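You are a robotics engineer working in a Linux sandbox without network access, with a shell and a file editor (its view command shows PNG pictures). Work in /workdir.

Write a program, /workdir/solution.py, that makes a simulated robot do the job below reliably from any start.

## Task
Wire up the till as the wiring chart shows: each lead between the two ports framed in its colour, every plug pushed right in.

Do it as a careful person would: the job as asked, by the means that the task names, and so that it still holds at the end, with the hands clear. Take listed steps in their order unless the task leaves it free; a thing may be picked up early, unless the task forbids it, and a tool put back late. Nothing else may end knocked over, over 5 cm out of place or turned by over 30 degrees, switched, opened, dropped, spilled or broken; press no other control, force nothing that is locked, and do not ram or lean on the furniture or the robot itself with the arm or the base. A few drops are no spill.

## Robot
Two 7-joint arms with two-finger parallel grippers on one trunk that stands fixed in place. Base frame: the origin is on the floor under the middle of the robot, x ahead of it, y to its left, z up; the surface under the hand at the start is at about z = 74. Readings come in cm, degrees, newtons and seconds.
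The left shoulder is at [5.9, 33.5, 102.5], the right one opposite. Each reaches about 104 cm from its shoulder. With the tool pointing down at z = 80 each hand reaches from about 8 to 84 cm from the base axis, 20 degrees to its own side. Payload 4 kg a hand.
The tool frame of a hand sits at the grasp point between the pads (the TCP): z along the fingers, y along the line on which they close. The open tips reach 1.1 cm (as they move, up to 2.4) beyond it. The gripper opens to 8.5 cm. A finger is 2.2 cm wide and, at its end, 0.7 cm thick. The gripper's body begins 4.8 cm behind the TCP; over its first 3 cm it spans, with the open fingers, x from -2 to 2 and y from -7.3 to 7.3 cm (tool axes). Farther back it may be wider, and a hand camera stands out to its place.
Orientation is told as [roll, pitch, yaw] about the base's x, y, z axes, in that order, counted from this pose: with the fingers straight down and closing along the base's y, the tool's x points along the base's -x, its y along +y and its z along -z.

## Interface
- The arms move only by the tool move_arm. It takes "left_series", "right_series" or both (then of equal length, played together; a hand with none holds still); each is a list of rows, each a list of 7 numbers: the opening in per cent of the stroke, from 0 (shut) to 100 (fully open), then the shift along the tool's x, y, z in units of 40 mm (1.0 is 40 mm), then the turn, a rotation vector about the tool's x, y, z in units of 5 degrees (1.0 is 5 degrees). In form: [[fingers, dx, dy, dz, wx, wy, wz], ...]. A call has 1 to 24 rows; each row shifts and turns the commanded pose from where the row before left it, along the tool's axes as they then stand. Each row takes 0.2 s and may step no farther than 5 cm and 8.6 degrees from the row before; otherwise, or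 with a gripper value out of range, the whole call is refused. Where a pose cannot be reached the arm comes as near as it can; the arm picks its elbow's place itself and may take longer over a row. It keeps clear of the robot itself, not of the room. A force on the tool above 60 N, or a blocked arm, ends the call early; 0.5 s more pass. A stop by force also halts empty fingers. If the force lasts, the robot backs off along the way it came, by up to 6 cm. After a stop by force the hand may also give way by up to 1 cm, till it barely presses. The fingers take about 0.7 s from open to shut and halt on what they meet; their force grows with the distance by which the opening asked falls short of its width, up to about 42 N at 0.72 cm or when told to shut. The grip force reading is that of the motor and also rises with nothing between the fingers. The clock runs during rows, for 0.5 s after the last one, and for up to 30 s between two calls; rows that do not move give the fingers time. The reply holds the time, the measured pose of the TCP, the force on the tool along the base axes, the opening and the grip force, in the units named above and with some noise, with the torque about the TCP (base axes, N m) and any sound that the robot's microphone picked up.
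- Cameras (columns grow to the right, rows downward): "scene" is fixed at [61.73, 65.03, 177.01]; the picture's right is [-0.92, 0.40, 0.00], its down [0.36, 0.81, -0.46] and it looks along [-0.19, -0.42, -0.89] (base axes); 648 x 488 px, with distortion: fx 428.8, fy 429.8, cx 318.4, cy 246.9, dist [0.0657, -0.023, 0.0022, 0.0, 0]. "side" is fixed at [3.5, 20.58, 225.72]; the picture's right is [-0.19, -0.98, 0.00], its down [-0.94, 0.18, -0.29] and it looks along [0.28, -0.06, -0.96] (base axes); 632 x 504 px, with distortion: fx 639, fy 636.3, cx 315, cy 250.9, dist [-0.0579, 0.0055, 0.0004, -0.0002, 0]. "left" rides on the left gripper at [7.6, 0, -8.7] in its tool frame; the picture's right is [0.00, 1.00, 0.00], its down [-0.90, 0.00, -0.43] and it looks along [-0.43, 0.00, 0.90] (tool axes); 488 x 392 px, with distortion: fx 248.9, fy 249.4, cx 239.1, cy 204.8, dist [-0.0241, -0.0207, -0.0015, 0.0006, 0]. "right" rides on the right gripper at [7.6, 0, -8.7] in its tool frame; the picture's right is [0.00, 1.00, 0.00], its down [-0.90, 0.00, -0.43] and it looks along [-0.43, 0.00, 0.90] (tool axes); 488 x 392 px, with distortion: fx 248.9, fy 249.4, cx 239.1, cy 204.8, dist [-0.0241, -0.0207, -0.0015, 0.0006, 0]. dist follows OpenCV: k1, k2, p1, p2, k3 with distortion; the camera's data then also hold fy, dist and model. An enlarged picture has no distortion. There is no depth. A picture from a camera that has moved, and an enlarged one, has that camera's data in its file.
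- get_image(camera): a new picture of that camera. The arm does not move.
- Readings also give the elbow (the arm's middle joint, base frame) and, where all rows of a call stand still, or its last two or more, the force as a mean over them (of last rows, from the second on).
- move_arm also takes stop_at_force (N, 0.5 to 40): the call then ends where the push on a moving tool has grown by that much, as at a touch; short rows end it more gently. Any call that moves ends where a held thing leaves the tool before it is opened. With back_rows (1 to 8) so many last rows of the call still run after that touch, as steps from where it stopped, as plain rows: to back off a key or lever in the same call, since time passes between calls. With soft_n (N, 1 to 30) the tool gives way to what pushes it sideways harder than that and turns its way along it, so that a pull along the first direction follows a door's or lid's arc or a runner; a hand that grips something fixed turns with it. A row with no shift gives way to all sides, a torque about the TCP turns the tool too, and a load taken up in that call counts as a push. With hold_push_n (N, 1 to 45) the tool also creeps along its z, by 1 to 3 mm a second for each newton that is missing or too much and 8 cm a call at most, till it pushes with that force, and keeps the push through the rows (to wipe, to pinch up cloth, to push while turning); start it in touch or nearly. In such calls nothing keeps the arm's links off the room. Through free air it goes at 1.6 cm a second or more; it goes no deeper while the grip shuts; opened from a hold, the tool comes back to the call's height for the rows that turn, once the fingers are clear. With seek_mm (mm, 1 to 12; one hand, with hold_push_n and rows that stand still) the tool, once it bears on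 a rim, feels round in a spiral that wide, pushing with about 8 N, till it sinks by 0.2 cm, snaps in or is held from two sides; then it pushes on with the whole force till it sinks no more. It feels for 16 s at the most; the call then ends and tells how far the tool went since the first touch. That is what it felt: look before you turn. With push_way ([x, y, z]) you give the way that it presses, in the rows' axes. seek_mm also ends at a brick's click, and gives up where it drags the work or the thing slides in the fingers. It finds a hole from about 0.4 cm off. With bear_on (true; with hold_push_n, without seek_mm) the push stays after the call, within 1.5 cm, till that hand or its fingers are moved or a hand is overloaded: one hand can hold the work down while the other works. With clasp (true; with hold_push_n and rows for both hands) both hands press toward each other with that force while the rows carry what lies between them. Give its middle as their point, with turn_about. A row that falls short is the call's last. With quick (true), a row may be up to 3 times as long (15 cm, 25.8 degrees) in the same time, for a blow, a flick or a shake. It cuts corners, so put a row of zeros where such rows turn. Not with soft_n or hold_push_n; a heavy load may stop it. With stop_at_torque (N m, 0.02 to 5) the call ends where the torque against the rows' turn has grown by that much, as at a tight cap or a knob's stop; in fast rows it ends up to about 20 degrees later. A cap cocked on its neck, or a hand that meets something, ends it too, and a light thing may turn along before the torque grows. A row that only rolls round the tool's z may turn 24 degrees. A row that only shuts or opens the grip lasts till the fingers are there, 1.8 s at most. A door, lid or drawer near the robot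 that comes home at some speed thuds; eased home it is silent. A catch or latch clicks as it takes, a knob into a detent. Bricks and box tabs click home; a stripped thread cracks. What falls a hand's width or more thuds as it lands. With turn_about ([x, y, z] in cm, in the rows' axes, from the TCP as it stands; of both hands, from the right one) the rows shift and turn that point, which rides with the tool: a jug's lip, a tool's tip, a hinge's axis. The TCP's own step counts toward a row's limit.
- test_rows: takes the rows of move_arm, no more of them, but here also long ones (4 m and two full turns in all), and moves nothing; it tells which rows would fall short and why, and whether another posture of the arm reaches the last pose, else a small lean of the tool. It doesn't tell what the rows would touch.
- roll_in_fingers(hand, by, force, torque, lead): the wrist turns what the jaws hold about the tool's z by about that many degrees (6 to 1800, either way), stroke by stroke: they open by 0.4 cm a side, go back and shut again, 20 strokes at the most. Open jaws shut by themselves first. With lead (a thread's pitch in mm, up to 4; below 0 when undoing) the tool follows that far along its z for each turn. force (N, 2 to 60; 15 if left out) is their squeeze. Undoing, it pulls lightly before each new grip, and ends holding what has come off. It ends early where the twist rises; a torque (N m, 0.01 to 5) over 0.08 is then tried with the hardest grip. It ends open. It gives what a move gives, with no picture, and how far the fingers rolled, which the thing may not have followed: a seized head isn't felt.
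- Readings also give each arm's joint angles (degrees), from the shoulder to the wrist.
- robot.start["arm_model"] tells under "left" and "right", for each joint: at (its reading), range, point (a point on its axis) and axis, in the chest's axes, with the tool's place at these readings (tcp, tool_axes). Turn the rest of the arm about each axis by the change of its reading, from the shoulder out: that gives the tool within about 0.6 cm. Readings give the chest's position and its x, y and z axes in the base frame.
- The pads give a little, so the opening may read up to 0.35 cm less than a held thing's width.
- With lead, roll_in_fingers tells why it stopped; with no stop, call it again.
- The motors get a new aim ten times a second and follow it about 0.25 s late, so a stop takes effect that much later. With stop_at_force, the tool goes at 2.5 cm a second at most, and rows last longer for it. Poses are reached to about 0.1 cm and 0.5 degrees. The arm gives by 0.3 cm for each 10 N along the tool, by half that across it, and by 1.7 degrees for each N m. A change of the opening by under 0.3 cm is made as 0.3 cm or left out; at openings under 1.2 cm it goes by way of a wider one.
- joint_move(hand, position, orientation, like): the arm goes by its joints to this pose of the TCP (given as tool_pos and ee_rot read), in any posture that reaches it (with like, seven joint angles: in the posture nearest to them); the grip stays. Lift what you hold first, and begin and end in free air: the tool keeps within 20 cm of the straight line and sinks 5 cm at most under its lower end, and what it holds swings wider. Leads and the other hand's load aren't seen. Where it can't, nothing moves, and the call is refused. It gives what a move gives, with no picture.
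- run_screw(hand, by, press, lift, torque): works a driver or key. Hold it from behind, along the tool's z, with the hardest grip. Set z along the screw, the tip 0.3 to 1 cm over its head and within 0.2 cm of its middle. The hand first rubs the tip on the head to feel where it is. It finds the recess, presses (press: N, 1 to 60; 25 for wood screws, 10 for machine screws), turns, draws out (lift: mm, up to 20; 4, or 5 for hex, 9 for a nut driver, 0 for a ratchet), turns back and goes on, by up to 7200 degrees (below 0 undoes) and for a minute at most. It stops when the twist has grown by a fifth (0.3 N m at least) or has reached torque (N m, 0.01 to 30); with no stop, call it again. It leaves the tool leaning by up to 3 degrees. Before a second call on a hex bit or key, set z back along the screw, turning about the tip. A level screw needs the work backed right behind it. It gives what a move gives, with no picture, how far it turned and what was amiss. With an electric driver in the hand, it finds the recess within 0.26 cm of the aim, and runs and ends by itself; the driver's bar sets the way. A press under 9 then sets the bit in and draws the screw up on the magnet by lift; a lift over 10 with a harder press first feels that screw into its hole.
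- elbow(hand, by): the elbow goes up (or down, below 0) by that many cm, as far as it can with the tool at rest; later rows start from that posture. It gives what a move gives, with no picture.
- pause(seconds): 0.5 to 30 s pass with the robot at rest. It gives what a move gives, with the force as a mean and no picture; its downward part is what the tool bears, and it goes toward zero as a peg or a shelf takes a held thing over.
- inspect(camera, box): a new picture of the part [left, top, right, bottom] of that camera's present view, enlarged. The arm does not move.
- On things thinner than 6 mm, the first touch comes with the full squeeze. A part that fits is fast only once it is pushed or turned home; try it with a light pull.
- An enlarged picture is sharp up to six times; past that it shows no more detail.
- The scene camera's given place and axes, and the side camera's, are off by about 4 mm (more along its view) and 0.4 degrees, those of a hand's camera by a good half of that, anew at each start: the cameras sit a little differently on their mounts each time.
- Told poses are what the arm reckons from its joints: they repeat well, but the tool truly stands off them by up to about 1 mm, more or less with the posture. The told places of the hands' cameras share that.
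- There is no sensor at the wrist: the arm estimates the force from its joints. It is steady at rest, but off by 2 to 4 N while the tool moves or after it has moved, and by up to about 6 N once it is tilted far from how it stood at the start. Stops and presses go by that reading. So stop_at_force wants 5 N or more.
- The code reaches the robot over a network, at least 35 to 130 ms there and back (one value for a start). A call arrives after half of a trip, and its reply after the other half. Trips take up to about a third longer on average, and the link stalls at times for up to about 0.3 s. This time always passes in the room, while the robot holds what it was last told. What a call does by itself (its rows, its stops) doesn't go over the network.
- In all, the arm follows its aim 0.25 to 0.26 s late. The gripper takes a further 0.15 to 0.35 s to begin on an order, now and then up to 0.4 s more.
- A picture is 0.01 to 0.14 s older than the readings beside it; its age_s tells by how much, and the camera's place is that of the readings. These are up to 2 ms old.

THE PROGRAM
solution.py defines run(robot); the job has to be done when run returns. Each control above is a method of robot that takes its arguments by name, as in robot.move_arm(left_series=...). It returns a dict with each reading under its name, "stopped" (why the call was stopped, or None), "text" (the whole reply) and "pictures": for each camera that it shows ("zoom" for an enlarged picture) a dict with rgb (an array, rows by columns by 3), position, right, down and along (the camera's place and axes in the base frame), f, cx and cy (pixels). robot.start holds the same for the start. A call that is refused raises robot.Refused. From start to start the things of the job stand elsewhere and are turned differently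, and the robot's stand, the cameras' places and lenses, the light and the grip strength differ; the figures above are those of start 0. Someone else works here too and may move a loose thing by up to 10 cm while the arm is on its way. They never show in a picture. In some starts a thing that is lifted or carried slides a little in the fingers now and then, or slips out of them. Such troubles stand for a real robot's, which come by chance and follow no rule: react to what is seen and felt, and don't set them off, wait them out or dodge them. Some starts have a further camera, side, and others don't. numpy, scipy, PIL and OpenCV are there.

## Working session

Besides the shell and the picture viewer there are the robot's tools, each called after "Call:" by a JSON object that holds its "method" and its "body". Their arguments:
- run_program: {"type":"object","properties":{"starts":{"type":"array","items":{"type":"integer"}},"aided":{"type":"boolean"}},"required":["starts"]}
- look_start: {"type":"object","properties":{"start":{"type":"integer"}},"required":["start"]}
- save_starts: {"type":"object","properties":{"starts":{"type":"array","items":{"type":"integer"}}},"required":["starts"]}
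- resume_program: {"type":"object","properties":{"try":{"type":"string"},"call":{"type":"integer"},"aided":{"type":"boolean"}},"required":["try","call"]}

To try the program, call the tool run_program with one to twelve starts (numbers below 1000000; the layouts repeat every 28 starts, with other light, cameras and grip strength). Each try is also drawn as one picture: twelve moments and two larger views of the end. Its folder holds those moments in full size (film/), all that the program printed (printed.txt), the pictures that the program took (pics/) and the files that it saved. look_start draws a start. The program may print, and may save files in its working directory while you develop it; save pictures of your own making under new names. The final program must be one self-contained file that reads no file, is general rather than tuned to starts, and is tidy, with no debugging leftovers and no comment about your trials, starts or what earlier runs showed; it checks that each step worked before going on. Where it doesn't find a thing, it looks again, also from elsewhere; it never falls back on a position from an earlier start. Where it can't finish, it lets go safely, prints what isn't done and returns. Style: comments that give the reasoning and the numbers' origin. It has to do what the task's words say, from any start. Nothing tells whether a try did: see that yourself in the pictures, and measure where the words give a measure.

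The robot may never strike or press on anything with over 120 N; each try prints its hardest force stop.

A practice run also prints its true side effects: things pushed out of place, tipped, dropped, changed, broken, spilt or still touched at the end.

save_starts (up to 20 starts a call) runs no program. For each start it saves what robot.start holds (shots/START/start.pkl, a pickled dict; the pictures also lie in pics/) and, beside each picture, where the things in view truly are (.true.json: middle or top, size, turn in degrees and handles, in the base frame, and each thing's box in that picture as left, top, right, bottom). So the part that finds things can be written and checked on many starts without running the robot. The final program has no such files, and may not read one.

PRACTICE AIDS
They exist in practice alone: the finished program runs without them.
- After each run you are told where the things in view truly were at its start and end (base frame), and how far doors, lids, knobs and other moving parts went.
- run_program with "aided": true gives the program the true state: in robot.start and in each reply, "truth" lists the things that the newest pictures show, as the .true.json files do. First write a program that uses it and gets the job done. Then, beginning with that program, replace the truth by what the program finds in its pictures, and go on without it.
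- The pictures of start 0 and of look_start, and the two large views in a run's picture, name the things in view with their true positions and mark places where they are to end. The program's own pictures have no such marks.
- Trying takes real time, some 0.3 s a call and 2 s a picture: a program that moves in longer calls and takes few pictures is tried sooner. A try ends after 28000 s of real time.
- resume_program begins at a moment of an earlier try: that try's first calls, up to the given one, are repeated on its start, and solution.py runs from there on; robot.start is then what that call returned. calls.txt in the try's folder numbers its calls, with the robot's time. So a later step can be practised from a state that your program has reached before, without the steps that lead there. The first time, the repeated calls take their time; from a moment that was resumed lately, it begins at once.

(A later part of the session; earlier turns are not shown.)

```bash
        far = [other.colour for other in self.ports if other.seated and other.colour in other_than(port.colour)
               and min(abs(y - end.pose[1]) for y in own for end in (other, self.mate(other))) > 8.0
               and (other.pose[1] > own[0]) == (self.mate(other).pose[1] > own[0]) == (other.pose[1] > own[1])]
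        # The white mask also takes in metal and blue rims, and the white lead's only neighbours share its ports' span.
        far = [colour for colour in far if colour != 'white']
        if not far:
            return 0.0
        crossings = np.flatnonzero(self.overview.amount(far, plug.cord[:int(20 / CORD_STEP)]) > 0.4)
        return (crossings[-1] + 1) * CORD_STEP if len(crossings) else 0.0

    def grips(self, plug):
        """The leans and places on the body at which the hand has room to take a plug."""
        kind = KINDS[plug.colour]
        return [(pitch, back) for pitch in (PITCH, -4.0, -20.0) for back in GRIPS
                if self.has_room(grip_pose(plug.pose, kind, pitch, back), kind.width + SPARE)]

    def awkward(self, plug, port):
        """Whether a plug has to be moved by its cord before it can be taken to its port."""
        return bool(plug.hidden or port.shift_first or not self.grips(plug) or self.hooked(plug, port))

    def pairs(self):
        """Each loose plug with its port: right to right and left to left, so that no lead gets a loop."""
        for colour in KINDS:
            plugs = sorted((plug for plug in self.plugs if plug.colour == colour), key=lambda plug: plug.pose[1])
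            ports = [port for port in self.ports if port.colour == colour and not port.seated]
            if len(plugs) == 1:
                ports.sort(key=lambda port: abs(port.pose[1] - plugs[0].pose[1]))
            yield from zip(plugs, ports)

    def cost(self, plug, port):
        """How much trouble it is likely to make to seat this plug next."""
        kind, end, mate = KINDS[plug.colour], self.other_end(plug, port), self.mate(port)
        crowd = min(crowding(self.overview, plug.colour, plug.pose, back, kind.width) for back in GRIPS)
        blocked = self.awkward(plug, port) or crowd + covered(self.overview, plug.colour, plug.pose) > CROWDED
        # Carried past the lead's other plug, it would lay a loop.
        loop = (port.pose[1] - end[1]) * np.sign(port.pose[1] - mate.pose[1]) < 4.0
        # The cord will run out from both plugs in a bow, and bury the plugs that lie under that.
        span = np.linalg.norm(port.pose[:2] - end[:2])
        bulge = np.sqrt(max(CORD_LENGTH ** 2 - span ** 2, 0)) * 0.58
        knots = np.array([backed(pose, by)[:2] for pose, by in ((port.pose, 4), (port.pose, 4 + bulge), (end, 4 + bulge), (end, 4))])
        t = np.linspace(0, 1, 40)[:, None]
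        bow = np.r_[[port.pose[:2]], np.c_[(1 - t) ** 3, 3 * t * (1 - t) ** 2, 3 * t * t * (1 - t), t ** 3][:30] @ knots]
        buried = sum(np.clip(2.5 - 0.5 * np.linalg.norm(bow - backed(other.pose, 2)[:2], axis=1).min(), 0, 1)
                     for other in self.plugs if other.colour != plug.colour)
        # A lead that goes far sweeps others along unless they are seated by then.
        way = abs(plug.pose[1] + end[1] - port.pose[1] - mate.pose[1]) / 2
        return 10 * blocked + 6 * loop + 2 * buried + 0.1 * way - 0.5 * mate.seated + 2 * port.tries

    def pinch_places(self, plug, port):
        """Lengths along a plug's cord with their poses, at which to take it, the best first."""
        beyond, places = self.hooked(plug, port), []
        for i in range(4, min(len(plug.cord) - 3, int(26 / CORD_STEP))):
            length, run = i * CORD_STEP, plug.cord[i - 3] - plug.cord[i + 3]
            pose = np.r_[plug.cord[i], 0, 0, yaw_of(run)]
            if pose[0] > self.face - TABLE_DEPTH:
                bend = 6 * CORD_STEP - np.linalg.norm(run[:2])
                crowd = max(crowding(self.overview, plug.colour, pose, back, CORD) for back in (-0.5, 0.5))
                places.append((0.1 * length + 40 * crowd + 5 * bend + 4 * (length < beyond + 2), length, pose))
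        return [place[1:] for place in sorted(places, key=lambda place: place[0])]

    def spots(self, plug, port, slack):
        """Poses in which to lay a plug down so that it is easy to take, the best first."""
        end, mate = self.other_end(plug, port), self.mate(port)
        side = np.sign(port.pose[1] - mate.pose[1])
        around = flat(np.arange(-BODY - 3.5, 2.6, 0.25), np.arange(-3.0, 3.01, 0.25))
        rivals = [other.pose[:2] for other in self.plugs if other is not plug]
        spots = []
        for off in np.arange(8, 25, 2):
            for y in port.pose[1] + np.arange(-24, 25, 2):
                for yaw in (0, -20, 20, -40, 40):
                    spot = np.array([self.face_at(y) - off, y, plug.pose[2], 0, 0, yaw])
                    grip = backed(spot, slack + BODY)[:2]
                    if grip[0] < max(self.face - TABLE_DEPTH, 28) or np.linalg.norm(grip - end[:2]) > 38 - slack:
                        continue
                    points = placed(spot, around)
                    taken = (self.overview.amount(other_than(plug.colour), points) > 0.4) | ~self.overview.sees(points)
                    near = sum(np.linalg.norm(spot[:2] - rival) < 7 for rival in rivals)
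                    spots.append((20 * taken.mean() + 2 * taken.any() + 2 * near + 3 * ((y - end[1]) * side < 8)
                                  + 0.04 * np.linalg.norm(spot[:2] - plug.pose[:2]) + 0.05 * abs(y - port.pose[1])
                                  + 0.05 * abs(off - 14) + 0.01 * abs(yaw) + 0.002 * abs(wrapped(yaw - plug.pose[5])), spot))
        return [spot for _, spot in sorted(spots, key=lambda spot: spot[0])]
E
cat > src/d_job.py <<'E'


# ---------------------------------------------------------------- the job

STAND_OFF = 3.5  # from here the socket shows between the fingers, just over the plug's tip
TRAVEL = 15.0    # height of the TCP over the table at which the fingers clear the devices' fronts
MOST_TRIES = 7   # for one port


def first_guess_of_faces(hands):
    """The x at which the light table gives way to the dark devices, straight before each camera."""
    edges = []
    for hand in hands:
        view = View(hand.lens)
        x, y = np.meshgrid(np.arange(40.0, 85.0, 0.5), view.origin[1] + np.arange(-8.0, 8.0))
        light = read(view.rgb[..., 0], view.project(np.stack([x, y, 0 * x + hand.table], -1)))
        dark = ndimage.maximum_filter1d(light, 5, axis=1) < 0.5 * hand.white[0]
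        edges += [x[0, row.argmax()] - 1.0 for row in dark if row.any()]
    return float(np.median(edges)) if edges else 60.0


class Job:
    def __init__(self, robot):
        self.hands = [Hand(robot, 'right'), Hand(robot, 'left')]
        self.bench = Bench(first_guess_of_faces(self.hands))

    # ------------------------------------------------------------ getting about

    def hands_for(self, y):
        """Both hands, the one on this side first."""
        return self.hands if y < 0 else self.hands[::-1]

    def make_room(self, hand, *ys):
        """Keep the other hand 28 cm off these places: each is 15 cm wide, and the forearms splay."""
        other = self.hands[1 - self.hands.index(hand)]
        y = max(ys, key=lambda y: y * other.side)
        if (other.tool.place[1] - y) * other.side < 28:
            self.travel(other, self.lookout(other, y + other.side * 30))

    def path_to(self, hand, target):
        """Up, across and down, so that the fingers pass over everything."""
        if np.linalg.norm((target.place - hand.aim.place)[:2]) < 2.0 and np.linalg.norm(hand.aim.turn_to(target)) < 20:
            return [target]
        high = hand.table + TRAVEL
        return [tool.shifted((high - tool.place[2]) * UP) for tool in (hand.aim, target) if tool.place[2] < high] + [target]

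    def travel(self, hand, target):
        """Bring an empty hand to a pose in free air, by way of its home posture if need be."""
        if not hand.reaches(*self.path_to(hand, target)):
            self.go_home(hand)
        hand.move(*self.path_to(hand, target), rest=1)

    def go_home(self, hand):
        """The home pose is 30 cm over the table, higher than the till's screen."""
        home = Tool.at([45, hand.side * 24, hand.table + 32], 0, 0)
        if hand.tool.place[2] < home.place[2] - 6:
            try:
                hand.move(hand.aim.shifted((home.place[2] - 4 - hand.aim.place[2]) * UP))
            except Trouble:
                if hand.tool.place[2] < hand.table + 20:
                    raise
        if not hand.swing(home, HOME_JOINTS):
            hand.move(home)

    def lookout(self, hand, y, ahead=0.0):
        """A pose from which the camera looks down on the whole depth of table before the devices."""
        middle = self.bench.face - TABLE_DEPTH / 2 + 1
        camera = np.array([np.clip(middle + ahead, 34, 52), y, hand.table + 44])
        # The part of the picture that the fingers leave free is centred 8 degrees off the tool's z.
        tool = Tool.at(camera, 8.0 - np.degrees(np.arctan2(middle - camera[0], 44)), 0)
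        return tool.shifted(-tool.axes @ hand.mount)

    # ------------------------------------------------------------ finding the ports

    def check_camera(self, hand):
        """Measure where the camera really sits, with bare table behind the finger tips."""
        hand.open_to(STROKE * CHECK_OPENING / 100)
        for y, pitch in ((22, 15), (28, 20), (16, 25), (34, 10)):
            self.travel(hand, Tool.at([max(self.bench.face - 14, 38), hand.side * y, hand.table + 18], pitch, 0))
            view = hand.zoom(hand.tool.place + 1.3 * hand.tool.axes[:, 2], 3)
            error = camera_error(view, view.tool.pose(), hand.gap)
            note('camera', hand.name, error, view=view)
            if error is not None:
                hand.mount_error = error
                return

    def ports_near(self, hand, x, y, half_width, known):
        """The ports that show round (x, y) from 30 cm off, but for the `known` ones: colour and pose of each."""
        self.make_room(hand, y)
        self.travel(hand, Tool.at([max(x - 9.5, 41), y, hand.table + 20.5], -15, 0))
        view = hand.look()
        found, tried = [], 0
        for pose, _ in find_frames(view, hand.table, hand.white, (x - 9, x + 7), (y - half_width, y + half_width)):
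            # The keys and the top edges of the devices line up behind the ports, and score less.
            if any(abs(pose[1] - port.pose[1]) < 3.5 for port in known + found):
                continue
            view = hand.zoom(pose[:3], 5)
            pose, share = fit_port(view, pose, None, (1, 1, 0.5, 0, 0, 10), search=(0.9, 0.6))
            colour = frame_colour(view, pose, hand.white)
            note('port', colour, pose, share, view=view)
            if share > 0.7 and sum(port.colour == colour for port in known + found) < 2:
                found.append(Port(colour, pose))
            tried += 1
            if tried == 8 or len(known + found) == 2 * len(KINDS):
                break
        return found

    def find_ports(self):
        """Look along the row of devices, and again from other places till all ten ports are known."""
        bench = self.bench
        for ahead, out in ((0, 24), (0, 10), (0, 38), (7, 24), (-7, 24), (7, 10), (-7, 10), (7, 38), (-7, 38)):
            for hand in self.hands:
                if len(bench.ports) < 2 * len(KINDS):
                    with suppress(Trouble):
                        bench.ports += self.ports_near(hand, bench.face + ahead, hand.side * out - 2, 26, bench.ports)
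        bench.ports.sort(key=lambda port: port.pose[1])
        if bench.ports:
            bench.face, _, height = np.median([port.pose[:3] for port in bench.ports], axis=0)
            bench.middle = (bench.ports[0].pose[1] + bench.ports[-1].pose[1]) / 2
            for hand in self.hands:
                hand.table = height - PORT_HEIGHT
        note('table', self.hands[0].table, 'face', bench.face, bench.middle)

    def find_again(self, port):
        """Look for a port whose device has moved."""
        bench = self.bench
        known = [other for other in bench.ports if other is not port and np.linalg.norm(other.pose[:2] - port.pose[:2]) > 9]
        for ahead, aside in ((0, 0), (0, 7), (0, -7), (-8, 0)):
            x, y = port.pose[:2] + [ahead, aside]
            found = self.ports_near(self.hands_for(y)[0], x, y, 13, [bench.mate(port)] + known[:0])
            found = [other.pose for other in found if other.colour == port.colour]
            if found:
                bench.port_moved(port, np.r_[found[0][:2], port.pose[2], found[0][3:]])
                return
        raise Trouble(f'a {port.colour} port is not to be found')

    def gauge_table(self, hand):
        """Take the table's height from a port seen as closely as when plugging in.

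        A frame's size gives its distance to about 0.03 cm from there, and to 0.2 cm from afar.
        """
        ports = sorted(self.bench.ports, key=lambda port: abs(port.pose[1] - self.bench.middle - hand.side * 14))
        for port in ports[:3]:
            kind = KINDS[port.colour]
            self.make_room(hand, port.pose[1])
            self.travel(hand, grip_pose(backed(port.pose, STAND_OFF + 1, 1.5), kind))
            view = hand.zoom(port.pose[:3], 4)
            pose, share = fit_port(view, port.pose, kind, (1, 1, 1, 0, 0, 3))
            note('gauge', hand.name, pose, share, view=view)
            if share > 0.8:
                hand.table = pose[2] - PORT_HEIGHT
                return

    # ------------------------------------------------------------ finding the plugs

    def plugs_in(self, hand, sight, places, colour):
        """The loose plugs of one colour that a picture shows at these places."""
        places = places[places[:, 0] < self.bench.face_at(places[:, 1]) + 0.5]
        # A seated plug seems to lie where the line of sight through it meets the table.
        origin = sight.view.origin
        for port in self.bench.ports:
            if port.seated and port.colour == colour:
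                body = backed(port.pose, BODY / 2 + 0.3)[:3]
                seems = origin + (body - origin) * (origin[2] - hand.table - 0.6) / (origin[2] - body[2])
                places = places[np.linalg.norm(places - seems[:2], axis=1) > 2.6]
        return [Plug(colour, pose, score) for pose, score in find_plugs(sight, colour, hand.table, places)]

    def survey(self):
        """Find the loose plugs and trace their cords, looking from more places while some are missing."""
        bench = self.bench
        wanted = {colour: sum(port.colour == colour and not port.seated for port in bench.ports) for colour in KINDS}
        places = np.mgrid[bench.face - TABLE_DEPTH - 2:bench.face + 4:0.15,
                          bench.middle - 58:bench.middle + 62:0.15].reshape(2, -1).T
        sights, seen = [], []
        for out, ahead in ((24, 0), (42, 0), (10, -6), (28, 8)):
            for hand in self.hands:
                y = bench.middle + hand.side * out
                with suppress(Trouble):
                    self.make_room(hand, y)
                    self.travel(hand, self.lookout(hand, y, ahead))
                    sights.append(hand.sight([bench.face - TABLE_DEPTH, y, hand.table], 1.5))
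                    seen += [plug for colour in KINDS if wanted[colour]
                             for plug in self.plugs_in(hand, sights[-1], places, colour)]
            bench.plugs = []
            for plug in sorted(seen, key=lambda plug: -plug.score):
                alike = [other for other in bench.plugs if other.colour == plug.colour]
                if len(alike) < wanted[plug.colour] and all(
                        np.linalg.norm(backed(other.pose, BODY / 2)[:2] - backed(plug.pose, BODY / 2)[:2]) > 1.7
                        for other in alike):
                    bench.plugs.append(plug)
            if len(bench.plugs) == sum(wanted.values()):
                break
        if not sights:
            raise Trouble('neither hand got to where it can see the table')
        bench.overview, table = Overview(sights), self.hands[0].table
        for plug in bench.plugs:
            plug.cord = trace_cord(bench.overview, plug.colour, plug.pose, table)
        # A plug that doesn't show is at the far end of the cord from the one that does.
        for colour in KINDS:
            ends = [plug.pose for plug in bench.plugs if plug.colour == colour]
            ends += [port.pose for port in bench.ports if port.colour == colour and port.seated]
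            if len(ends) == 1 and wanted[colour]:
                cord = trace_cord(bench.overview, colour, ends[0], table)[::-1]
                if len(cord) * CORD_STEP > CORD_LENGTH / 2:
                    end = np.r_[cord[0, :2], table + KINDS[colour].height / 2, 0, 0, yaw_of(cord[0] - cord[2])]
                    bench.plugs.append(Plug(colour, backed(end, -BODY - SLEEVE), 0.0, cord, hidden=True))
        note_survey(bench)

    # ------------------------------------------------------------ taking a plug

    def plan(self, plug, port):
        """A hand and a lean with which both the plug and its port are in reach, or None."""
        kind = KINDS[plug.colour]
        for hand in self.hands_for(plug.pose[1] + port.pose[1]):
            self.make_room(hand, plug.pose[1], port.pose[1])
            for pitch in dict.fromkeys(pitch for pitch, _ in self.bench.grips(plug)):
                grip, seat = grip_pose(plug.pose, kind, pitch), grip_pose(port.pose, kind, pitch)
                over, ready = grip.shifted(7 * UP), seat.shifted(-STAND_OFF * heading(port.pose[5]))
                if hand.reaches(*self.path_to(hand, over), grip, grip.shifted(12 * UP), ready.shifted(9 * UP), ready,
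                                seat.shifted(heading(port.pose[5]))):
                    return hand, pitch
        return None

    def close_look(self, hand, plug, pitch):
        """Hover over a plug and correct its pose. Returns where on its body the fingers have room, or None."""
        kind = KINDS[plug.colour]
        hand.open_to(kind.width + SPARE)
        for _ in range(3):
            self.travel(hand, grip_pose(plug.pose, kind, pitch).shifted(7 * UP))
            sight = hand.sight(backed(plug.pose, BODY)[:3], 1.8)
            near = backed(plug.pose, BODY / 2)[:2] + np.mgrid[-3:3:0.1, -3:3:0.1].reshape(2, -1).T
            plugs = self.plugs_in(hand, sight, near, plug.colour)
            if not plugs:
                note('close: none', view=sight.view)
                if sight.amount([plug.colour], placed(plug.pose, flat(np.linspace(-BODY, 0, 12), (0,)))).mean() > 0.25:
                    return None
                raise Trouble(f'the {plug.colour} plug is not where it was')
            pose, share = fit_plug(sight, plug.colour, plugs[0].pose, (1, 1, 0, 0, 0, 10))
            moved, turn = np.linalg.norm(pose[:2] - plug.pose[:2]), abs(wrapped(pose[5] - plug.pose[5]))
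            note('close', plug.colour, pose, share, 'moved', moved, turn, 'covered %.3f' % covered(sight, plug.colour, pose), [round(crowding(sight, plug.colour, pose, back, kind.width, close=True), 3) for back in GRIPS], view=sight.view)
            if turn > 60 or share < 0.5 or covered(sight, plug.colour, pose) > CROWDED:
                return None
            plug.pose = pose
            if moved < 1.5 and turn < 15:
                return next((back for lean, back in self.bench.grips(plug) if lean == pitch
                             and crowding(sight, plug.colour, pose, back, kind.width, close=True) < CROWDED), None)
        return None

    def see_held(self, hand, colour, pose):
        """The pose of the plug in the fingers, from a picture that also shows what lies ahead of it."""
        sight = hand.sight(placed(pose, [-0.7, 0.0, 0.5]), 2.7)
        pose, share = fit_plug(sight, colour, carried(pose, hand.tool, sight.view.tool), (0.7, 0.5, 0, 0, 0, 0.3),
                               (0.8, 0.4, 0.2, 0.1))
        return sight, pose, share

    def close_on(self, hand, grip):
        """Come down on something and shut the fingers."""
        hand.feel(grip.shifted(0.3 * UP))
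        hand.move(grip, step=0.5, rest=1)
        hand.settle(grip, 0.12)
        hand.open_to(0)

    def grasp(self, hand, colour, pose, pitch, back):
        """Take a plug from above, and note where it sits in the fingers."""
        kind = KINDS[colour]
        self.close_on(hand, grip_pose(pose, kind, pitch, back))
        # The pads square the plug up and centre it.
        closing = hand.tool.axes[:, 1]
        centred = np.r_[pose[:3] - ((pose[:3] - hand.tool.place) @ closing) * closing, 0, 0, yaw_of(closing) - 90]
        sight, seen, share = self.see_held(hand, colour, centred)
        note('grasp', colour, 'gap', hand.gap, hand.force, (seen - centred)[:3] @ turned(*centred[3:]), share, 'covered %.3f' % covered(sight, colour, seen), view=sight.view)
        if abs(hand.gap - kind.width) > 0.15 or covered(sight, colour, seen) > 0.04:
            raise Trouble(f'the fingers did not close on the {colour} plug alone')
        return Hold(colour, seen, sight.view.tool)

    def let_go(self, hand, width):
        """Take the load off the arm, open and rise straight up."""
        with suppress(Trouble):
            hand.move(hand.tool, step=0.5, rest=1, loaded=True)
        hand.open_to(width + SPARE)
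        hand.move(hand.aim.shifted(6 * UP), step=1.5)

    # ------------------------------------------------------------ moving a plug to a better place

    def pinch(self, plug, port):
        """Take a plug's cord at the nearest place that is clear. Returns the hand and its hold."""
        tried = []
        for length, pose in self.bench.pinch_places(plug, port):
            if len(tried) == 8:
                break
            if any(abs(length - other) < 2.0 for other in tried):
                continue
            # The cord is round, so the hand may as well face the other way. Upright, the whole
            # of each finger tip gets down to it.
            flips = sorted((0, 180), key=lambda flip: abs(wrapped(pose[5] + flip - 30)))
            flips = [flip for flip in flips if self.bench.has_room(
                Tool.at(np.r_[pose[:2], self.hands[0].table + TIP_REACH], 0, pose[5] + flip), CORD + SPARE)]
            if flips:
                tried.append(length)
            for hand, flip in product(self.hands_for(pose[1]), flips):
                def grip(pose):
                    return Tool.at(np.r_[pose[:2], hand.table + TIP_REACH + 0.03], 0, pose[5] + flip)
                self.make_room(hand, pose[1])
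                if not hand.reaches(*self.path_to(hand, grip(pose).shifted(7 * UP)), grip(pose)):
                    continue
                hand.open_to(CORD + SPARE)
                self.travel(hand, grip(pose).shifted(7 * UP))
                sight = hand.sight(pose[:3], 1.8)
                found = find_cord(sight, plug.colour, pose)
                crowd = 1 if found is None else crowding(sight, plug.colour, found, 0, CORD, close=True)
                note('pinch', hand.name, length, flip, pose, found, 'crowd %.3f' % crowd, view=sight.view)
                if crowd > CROWDED:
                    break
                hand.move(grip(found).shifted(7 * UP))
                self.close_on(hand, grip(found))
                ahead = np.r_[backed(found, -length - SLEEVE - BODY)[:2], plug.pose[2], 0, 0, found[5]]
                return hand, Hold(plug.colour, ahead, grip(found), length)
        raise Trouble(f'the {plug.colour} cord can be taken nowhere')

    def lay_down(self, hand, hold, plug, port):
        """Lay a held lead's plug on clear table, drawing it backward so that it trails straight."""
        high = max(hand.aim.place[2], hand.table + TRAVEL - 3)
        for spot in self.bench.spots(plug, port, hold.slack)[:60:3]:
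            down = hold.tool_for(spot).shifted(0.1 * UP)
            over = down.shifted((high - down.place[2]) * UP + 0.8 * hold.slack * heading(spot[5]))
            low = down.shifted(1.0 * UP + 0.25 * hold.slack * heading(spot[5]))
            path = [hand.aim.shifted((high - hand.aim.place[2]) * UP), over, low, down]
            self.make_room(hand, down.place[1])
            if self.bench.has_room(down, 3.0) and hand.reaches(*path):
                note('lay down', spot)
                hand.feel(*path)
                return
        hand.feel(hold.tool.shifted((hand.aim.place[2] - hold.tool.place[2]) * UP), hold.tool.shifted(0.3 * UP))

    def shift(self, plug, port):
        """Draw a plug out by its cord from wherever it lies, and lay it down in the open."""
        note('== shift', plug.colour, plug.pose, 'hidden', plug.hidden, 'hooked', self.bench.hooked(plug, port), 'grips', len(self.bench.grips(plug)))
        port.shift_first = False
        hand, hold = self.pinch(plug, port)
        note('pinched', hand.gap, hand.force, view=hand.look())
        try:
            # Backward first, so that the plug comes out from under what lies on it; then up, till it hangs free.
            back = -heading(hold.plug[5])
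            out = hand.aim.shifted(4 * back + 0.6 * UP)
            up = out.shifted(3 * back + min(hold.slack + 6, 14) * UP)
            if not (self.bench.has_room(out, CORD) and self.bench.has_room(up, CORD) and hand.reaches(out, up)):
                out, up = hand.aim, hand.aim.shifted(min(hold.slack + 8, 16) * UP)
            hand.feel(out, up)
            note('lifted', hand.gap, hand.force, view=hand.look())
            self.lay_down(hand, hold, plug, port)
        finally:
            self.let_go(hand, CORD)

    # ------------------------------------------------------------ plugging in

    def line_up(self, hand, hold, port):
        """From the stand-off, see where the plug now sits in the fingers and measure the port beyond it."""
        sight, seen, share = self.see_held(hand, hold.colour, hold.plug_at(hand.tool))
        expected = hold.plug_at(sight.view.tool)
        slid = (seen - expected)[:3] @ heading(expected[5])
        note('held', hand.gap, 'slid', slid, share, 'covered %.3f' % covered(sight, hold.colour, seen), view=sight.view)
        hold.plug = backed(hold.plug, -slid)
        prior = np.r_[port.pose[:2], hand.table + PORT_HEIGHT, port.pose[3:]]
        pose, share = fit_port(sight.view, prior, KINDS[hold.colour], (1, 1, 0, 0, 0, 3), part=0.55, search=(1.2, 0.7))
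        note('gap port', pose - prior, share, view=sight.view)
        if share < 0.55:
            port.lost = True
            raise Trouble(f'the {port.colour} port is not where it was')
        self.bench.port_moved(port, pose)

    def push(self, hand, hold, port):
        """Push the plug at the port in small steps; True if it snapped in."""
        kind, way = KINDS[hold.colour], heading(port.pose[5])
        rest, advance = hand.force, 0.6
        log = []
        while True:
            hand.move(hand.aim.shifted(advance * way), step=0.2, loaded=True)
            force = (rest - hand.force) @ way
            depth = (hold.plug_at(hand.tool)[:3] - port.pose[:3]) @ way
            log.append('%.2f/%.0f' % (depth, force))
            # A loose device slides back to its rail first. A tip that has missed stands on the face.
            if 'snap' in hand.heard or force > 46 or depth > 4.5 or (force > 14 and depth < -0.65 * kind.tip):
                break
            advance = 0.3
        note('push', ' '.join(log), hand.heard, hand.force - rest, hand.gap)
        if depth > 0.25:
            self.bench.port_moved(port, backed(port.pose, 0.1 - depth))
        return 'snap' in hand.heard

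    def plug_in(self, hand, hold, port):
        """Carry a held plug to its port and push it home."""
        kind = KINDS[hold.colour]
        ready = hold.tool_for(backed(port.pose, STAND_OFF))
        # Carried high, half the cord hangs in the air instead of raking over the other leads.
        hand.feel(*(tool.shifted((hand.table + TRAVEL - tool.place[2]) * UP) for tool in (hand.aim, ready)), ready)
        for lift in (0.0, 0.12, -0.12):
            self.line_up(hand, hold, port)
            start = hold.tool_for(backed(port.pose, kind.tip + 0.3, lift))
            hand.move(start, step=0.8, rest=1)
            hand.settle(start, 0.04)
            if self.push(hand, hold, port):
                return
            hand.feel(hold.tool_for(backed(port.pose, STAND_OFF)))
        raise Trouble(f'the {port.colour} plug did not go in')

    def connect(self, plug, port):
        """Seat a plug; False if it can't be taken as it lies."""
        plan = self.plan(plug, port)
        note('==', plug.colour, plan and (plan[0].name, plan[1]), plug.pose, port.pose)
        if plan is None:
            return False
        hand, pitch = plan
        back = self.close_look(hand, plug, pitch)
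        if back is None:
            return False
        width = KINDS[plug.colour].width
        try:
            port.shift_first = True
            hold = self.grasp(hand, plug.colour, plug.pose, pitch, back)
            port.shift_first = False
            try:
                self.plug_in(hand, hold, port)
            except Trouble:
                if abs(hand.gap - width) < 0.3:
                    self.lay_down(hand, hold, plug, port)
                raise
        finally:
            self.let_go(hand, width)
        port.seated = True
        self.check(port, hand)
        return True

    # ------------------------------------------------------------ checking

    def plug_in_port(self, hand, port):
        """The pose of the plug that stands in a port, or None."""
        kind = KINDS[port.colour]
        for _ in range(2):
            self.make_room(hand, port.pose[1])
            self.travel(hand, grip_pose(port.pose, kind).shifted(6 * UP))
            sight = hand.sight(backed(port.pose, 1.0)[:3], 3)
            prior = np.r_[port.pose[:2], hand.table + PORT_HEIGHT, port.pose[3:]]
            pose, share = fit_port(sight.view, prior, None, (1, 1, 0, 0, 0, 3), search=(1.2, 0.9))
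            note('seat port', pose - prior, share, view=sight.view)
            if share > 0.45:
                self.bench.port_moved(port, pose)
                fits = [fit_plug(sight, port.colour, backed(pose, out), (1, 0.2, 0, 0, 0, 3)) for out in (0.0, 0.7)]
                plug, share = max(fits, key=lambda found: found[1])
                note('seat plug', plug - pose, share, view=sight.view)
                return plug if share > 0.5 and np.linalg.norm(plug[:2] - pose[:2]) < kind.tip + 0.2 else None
            self.find_again(port)
        raise Trouble(f'the {port.colour} port does not show clearly')

    def check(self, port, hand=None):
        """See that a port's plug is right in, and push it home if it stands off the face."""
        hand, kind = hand or self.hands_for(port.pose[1])[0], KINDS[port.colour]
        hand.open_to(kind.width + SPARE)
        plug = self.plug_in_port(hand, port)
        port.seated = plug is not None
        # The catch takes 0.3 cm short of home, and the picture is good to half of that.
        if port.seated and (port.pose - plug)[:3] @ heading(port.pose[5]) > 0.2:
            try:
                self.push(hand, self.grasp(hand, port.colour, plug, PITCH, GRIP_AT), port)
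            finally:
                self.let_go(hand, kind.width)
            port.seated = self.plug_in_port(hand, port) is not None

    def step(self):
        """Look at the table and deal with one plug; False if there is none to deal with."""
        bench = self.bench
        for port in bench.ports:
            if port.lost:
                self.find_again(port)
        self.survey()
        for port in bench.ports:
            body = placed(port.pose, flat((-1.2, -2.0, -2.8), (0,)))
            if port.seated and bench.overview.sees(body).all() and bench.overview.amount([port.colour], body).mean() < 0.3:
                note('seated plug missing', port.colour, port.pose)
                self.check(port)
                return True
        pairs = [(plug, port) for plug, port in bench.pairs() if port.tries < MOST_TRIES]
        if not pairs:
            return False
        note('costs', ' '.join('%s%.0f:%.1f' % (p.colour[0], p.pose[1], bench.cost(p, q)) for p, q in pairs))
        plug, port = min(pairs, key=lambda pair: bench.cost(*pair))
        port.tries += 1
        if FORCE_SHIFT and port.tries == 1: port.shift_first = True
        if bench.awkward(plug, port) or not self.connect(plug, port):
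            self.shift(plug, port)
            port.tries -= 0.9
        return True

    def run(self):
        bench = self.bench
        for hand in self.hands:
            self.go_home(hand)
        for hand in self.hands:
            self.check_camera(hand)
        self.find_ports()
        for hand in self.hands:
            self.gauge_table(hand)
        for _ in range(ROUNDS):
            try:
                if all(port.seated for port in bench.ports):
                    for port in bench.ports:
                        self.check(port)
                    if all(port.seated for port in bench.ports):
                        break
                if not self.step():
                    break
            except Trouble as trouble:
                note('TROUBLE', trouble)
        for hand in self.hands:
            self.travel(hand, self.lookout(hand, bench.middle + hand.side * 24))
            hand.look()
        print('seated', sum(port.seated for port in bench.ports))


def run(robot):
    Job(robot).run()
E
rm src/c_job.py
sed -i 's/^from dataclasses import dataclass, field/from contextlib import suppress\nfrom dataclasses import dataclass\nfrom itertools import product/' src/a_vision.py
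cat >> src/z_dev.py <<'E'
FORCE_SHIFT = False
ROUNDS = 30
def note_survey(bench):
    ims = []
    for s in bench.overview.sights[:2]:
        im = np.clip(s.view.rgb, 0, 255).astype(np.uint8).copy()
        for p in bench.plugs:
            for q in s.view.project(p.cord)[::2]: cv2.circle(im, (int(round(q[0])), int(round(q[1]))), 0, (0, 0, 0), -1)
            cv2.circle(im, tuple(int(x) for x in s.view.project(p.pose[:3])), 3, (255, 0, 255), 1)
        ims.append(im[:350])
    class V: rgb = np.concatenate(ims, 1)
    note('survey', len(bench.overview.sights), ' '.join('%s(%.0f,%.0f,%.0f|%.1f|%.0f)' % (p.colour[0], *p.pose[[0, 1, 5]], p.score, len(p.cord) * .5)
                            for p in sorted(bench.plugs, key=lambda p: p.pose[1])), view=V)
E
cat > build.sh <<'E'
cd /workdir; cat src/a_vision.py src/b_hand.py src/c_bench.py src/d_job.py src/z_dev.py > solution.py; python -m py_compile solution.py; wc -l solution.py
E
sh build.sh; python -m pyflakes solution.py; python -m pylint --version; python -m flake8 --version
```

```text
1527 solution.py
python3.13: No module named pyflakes
python3.13: No module named pylint
python3.13: No module named flake8
```

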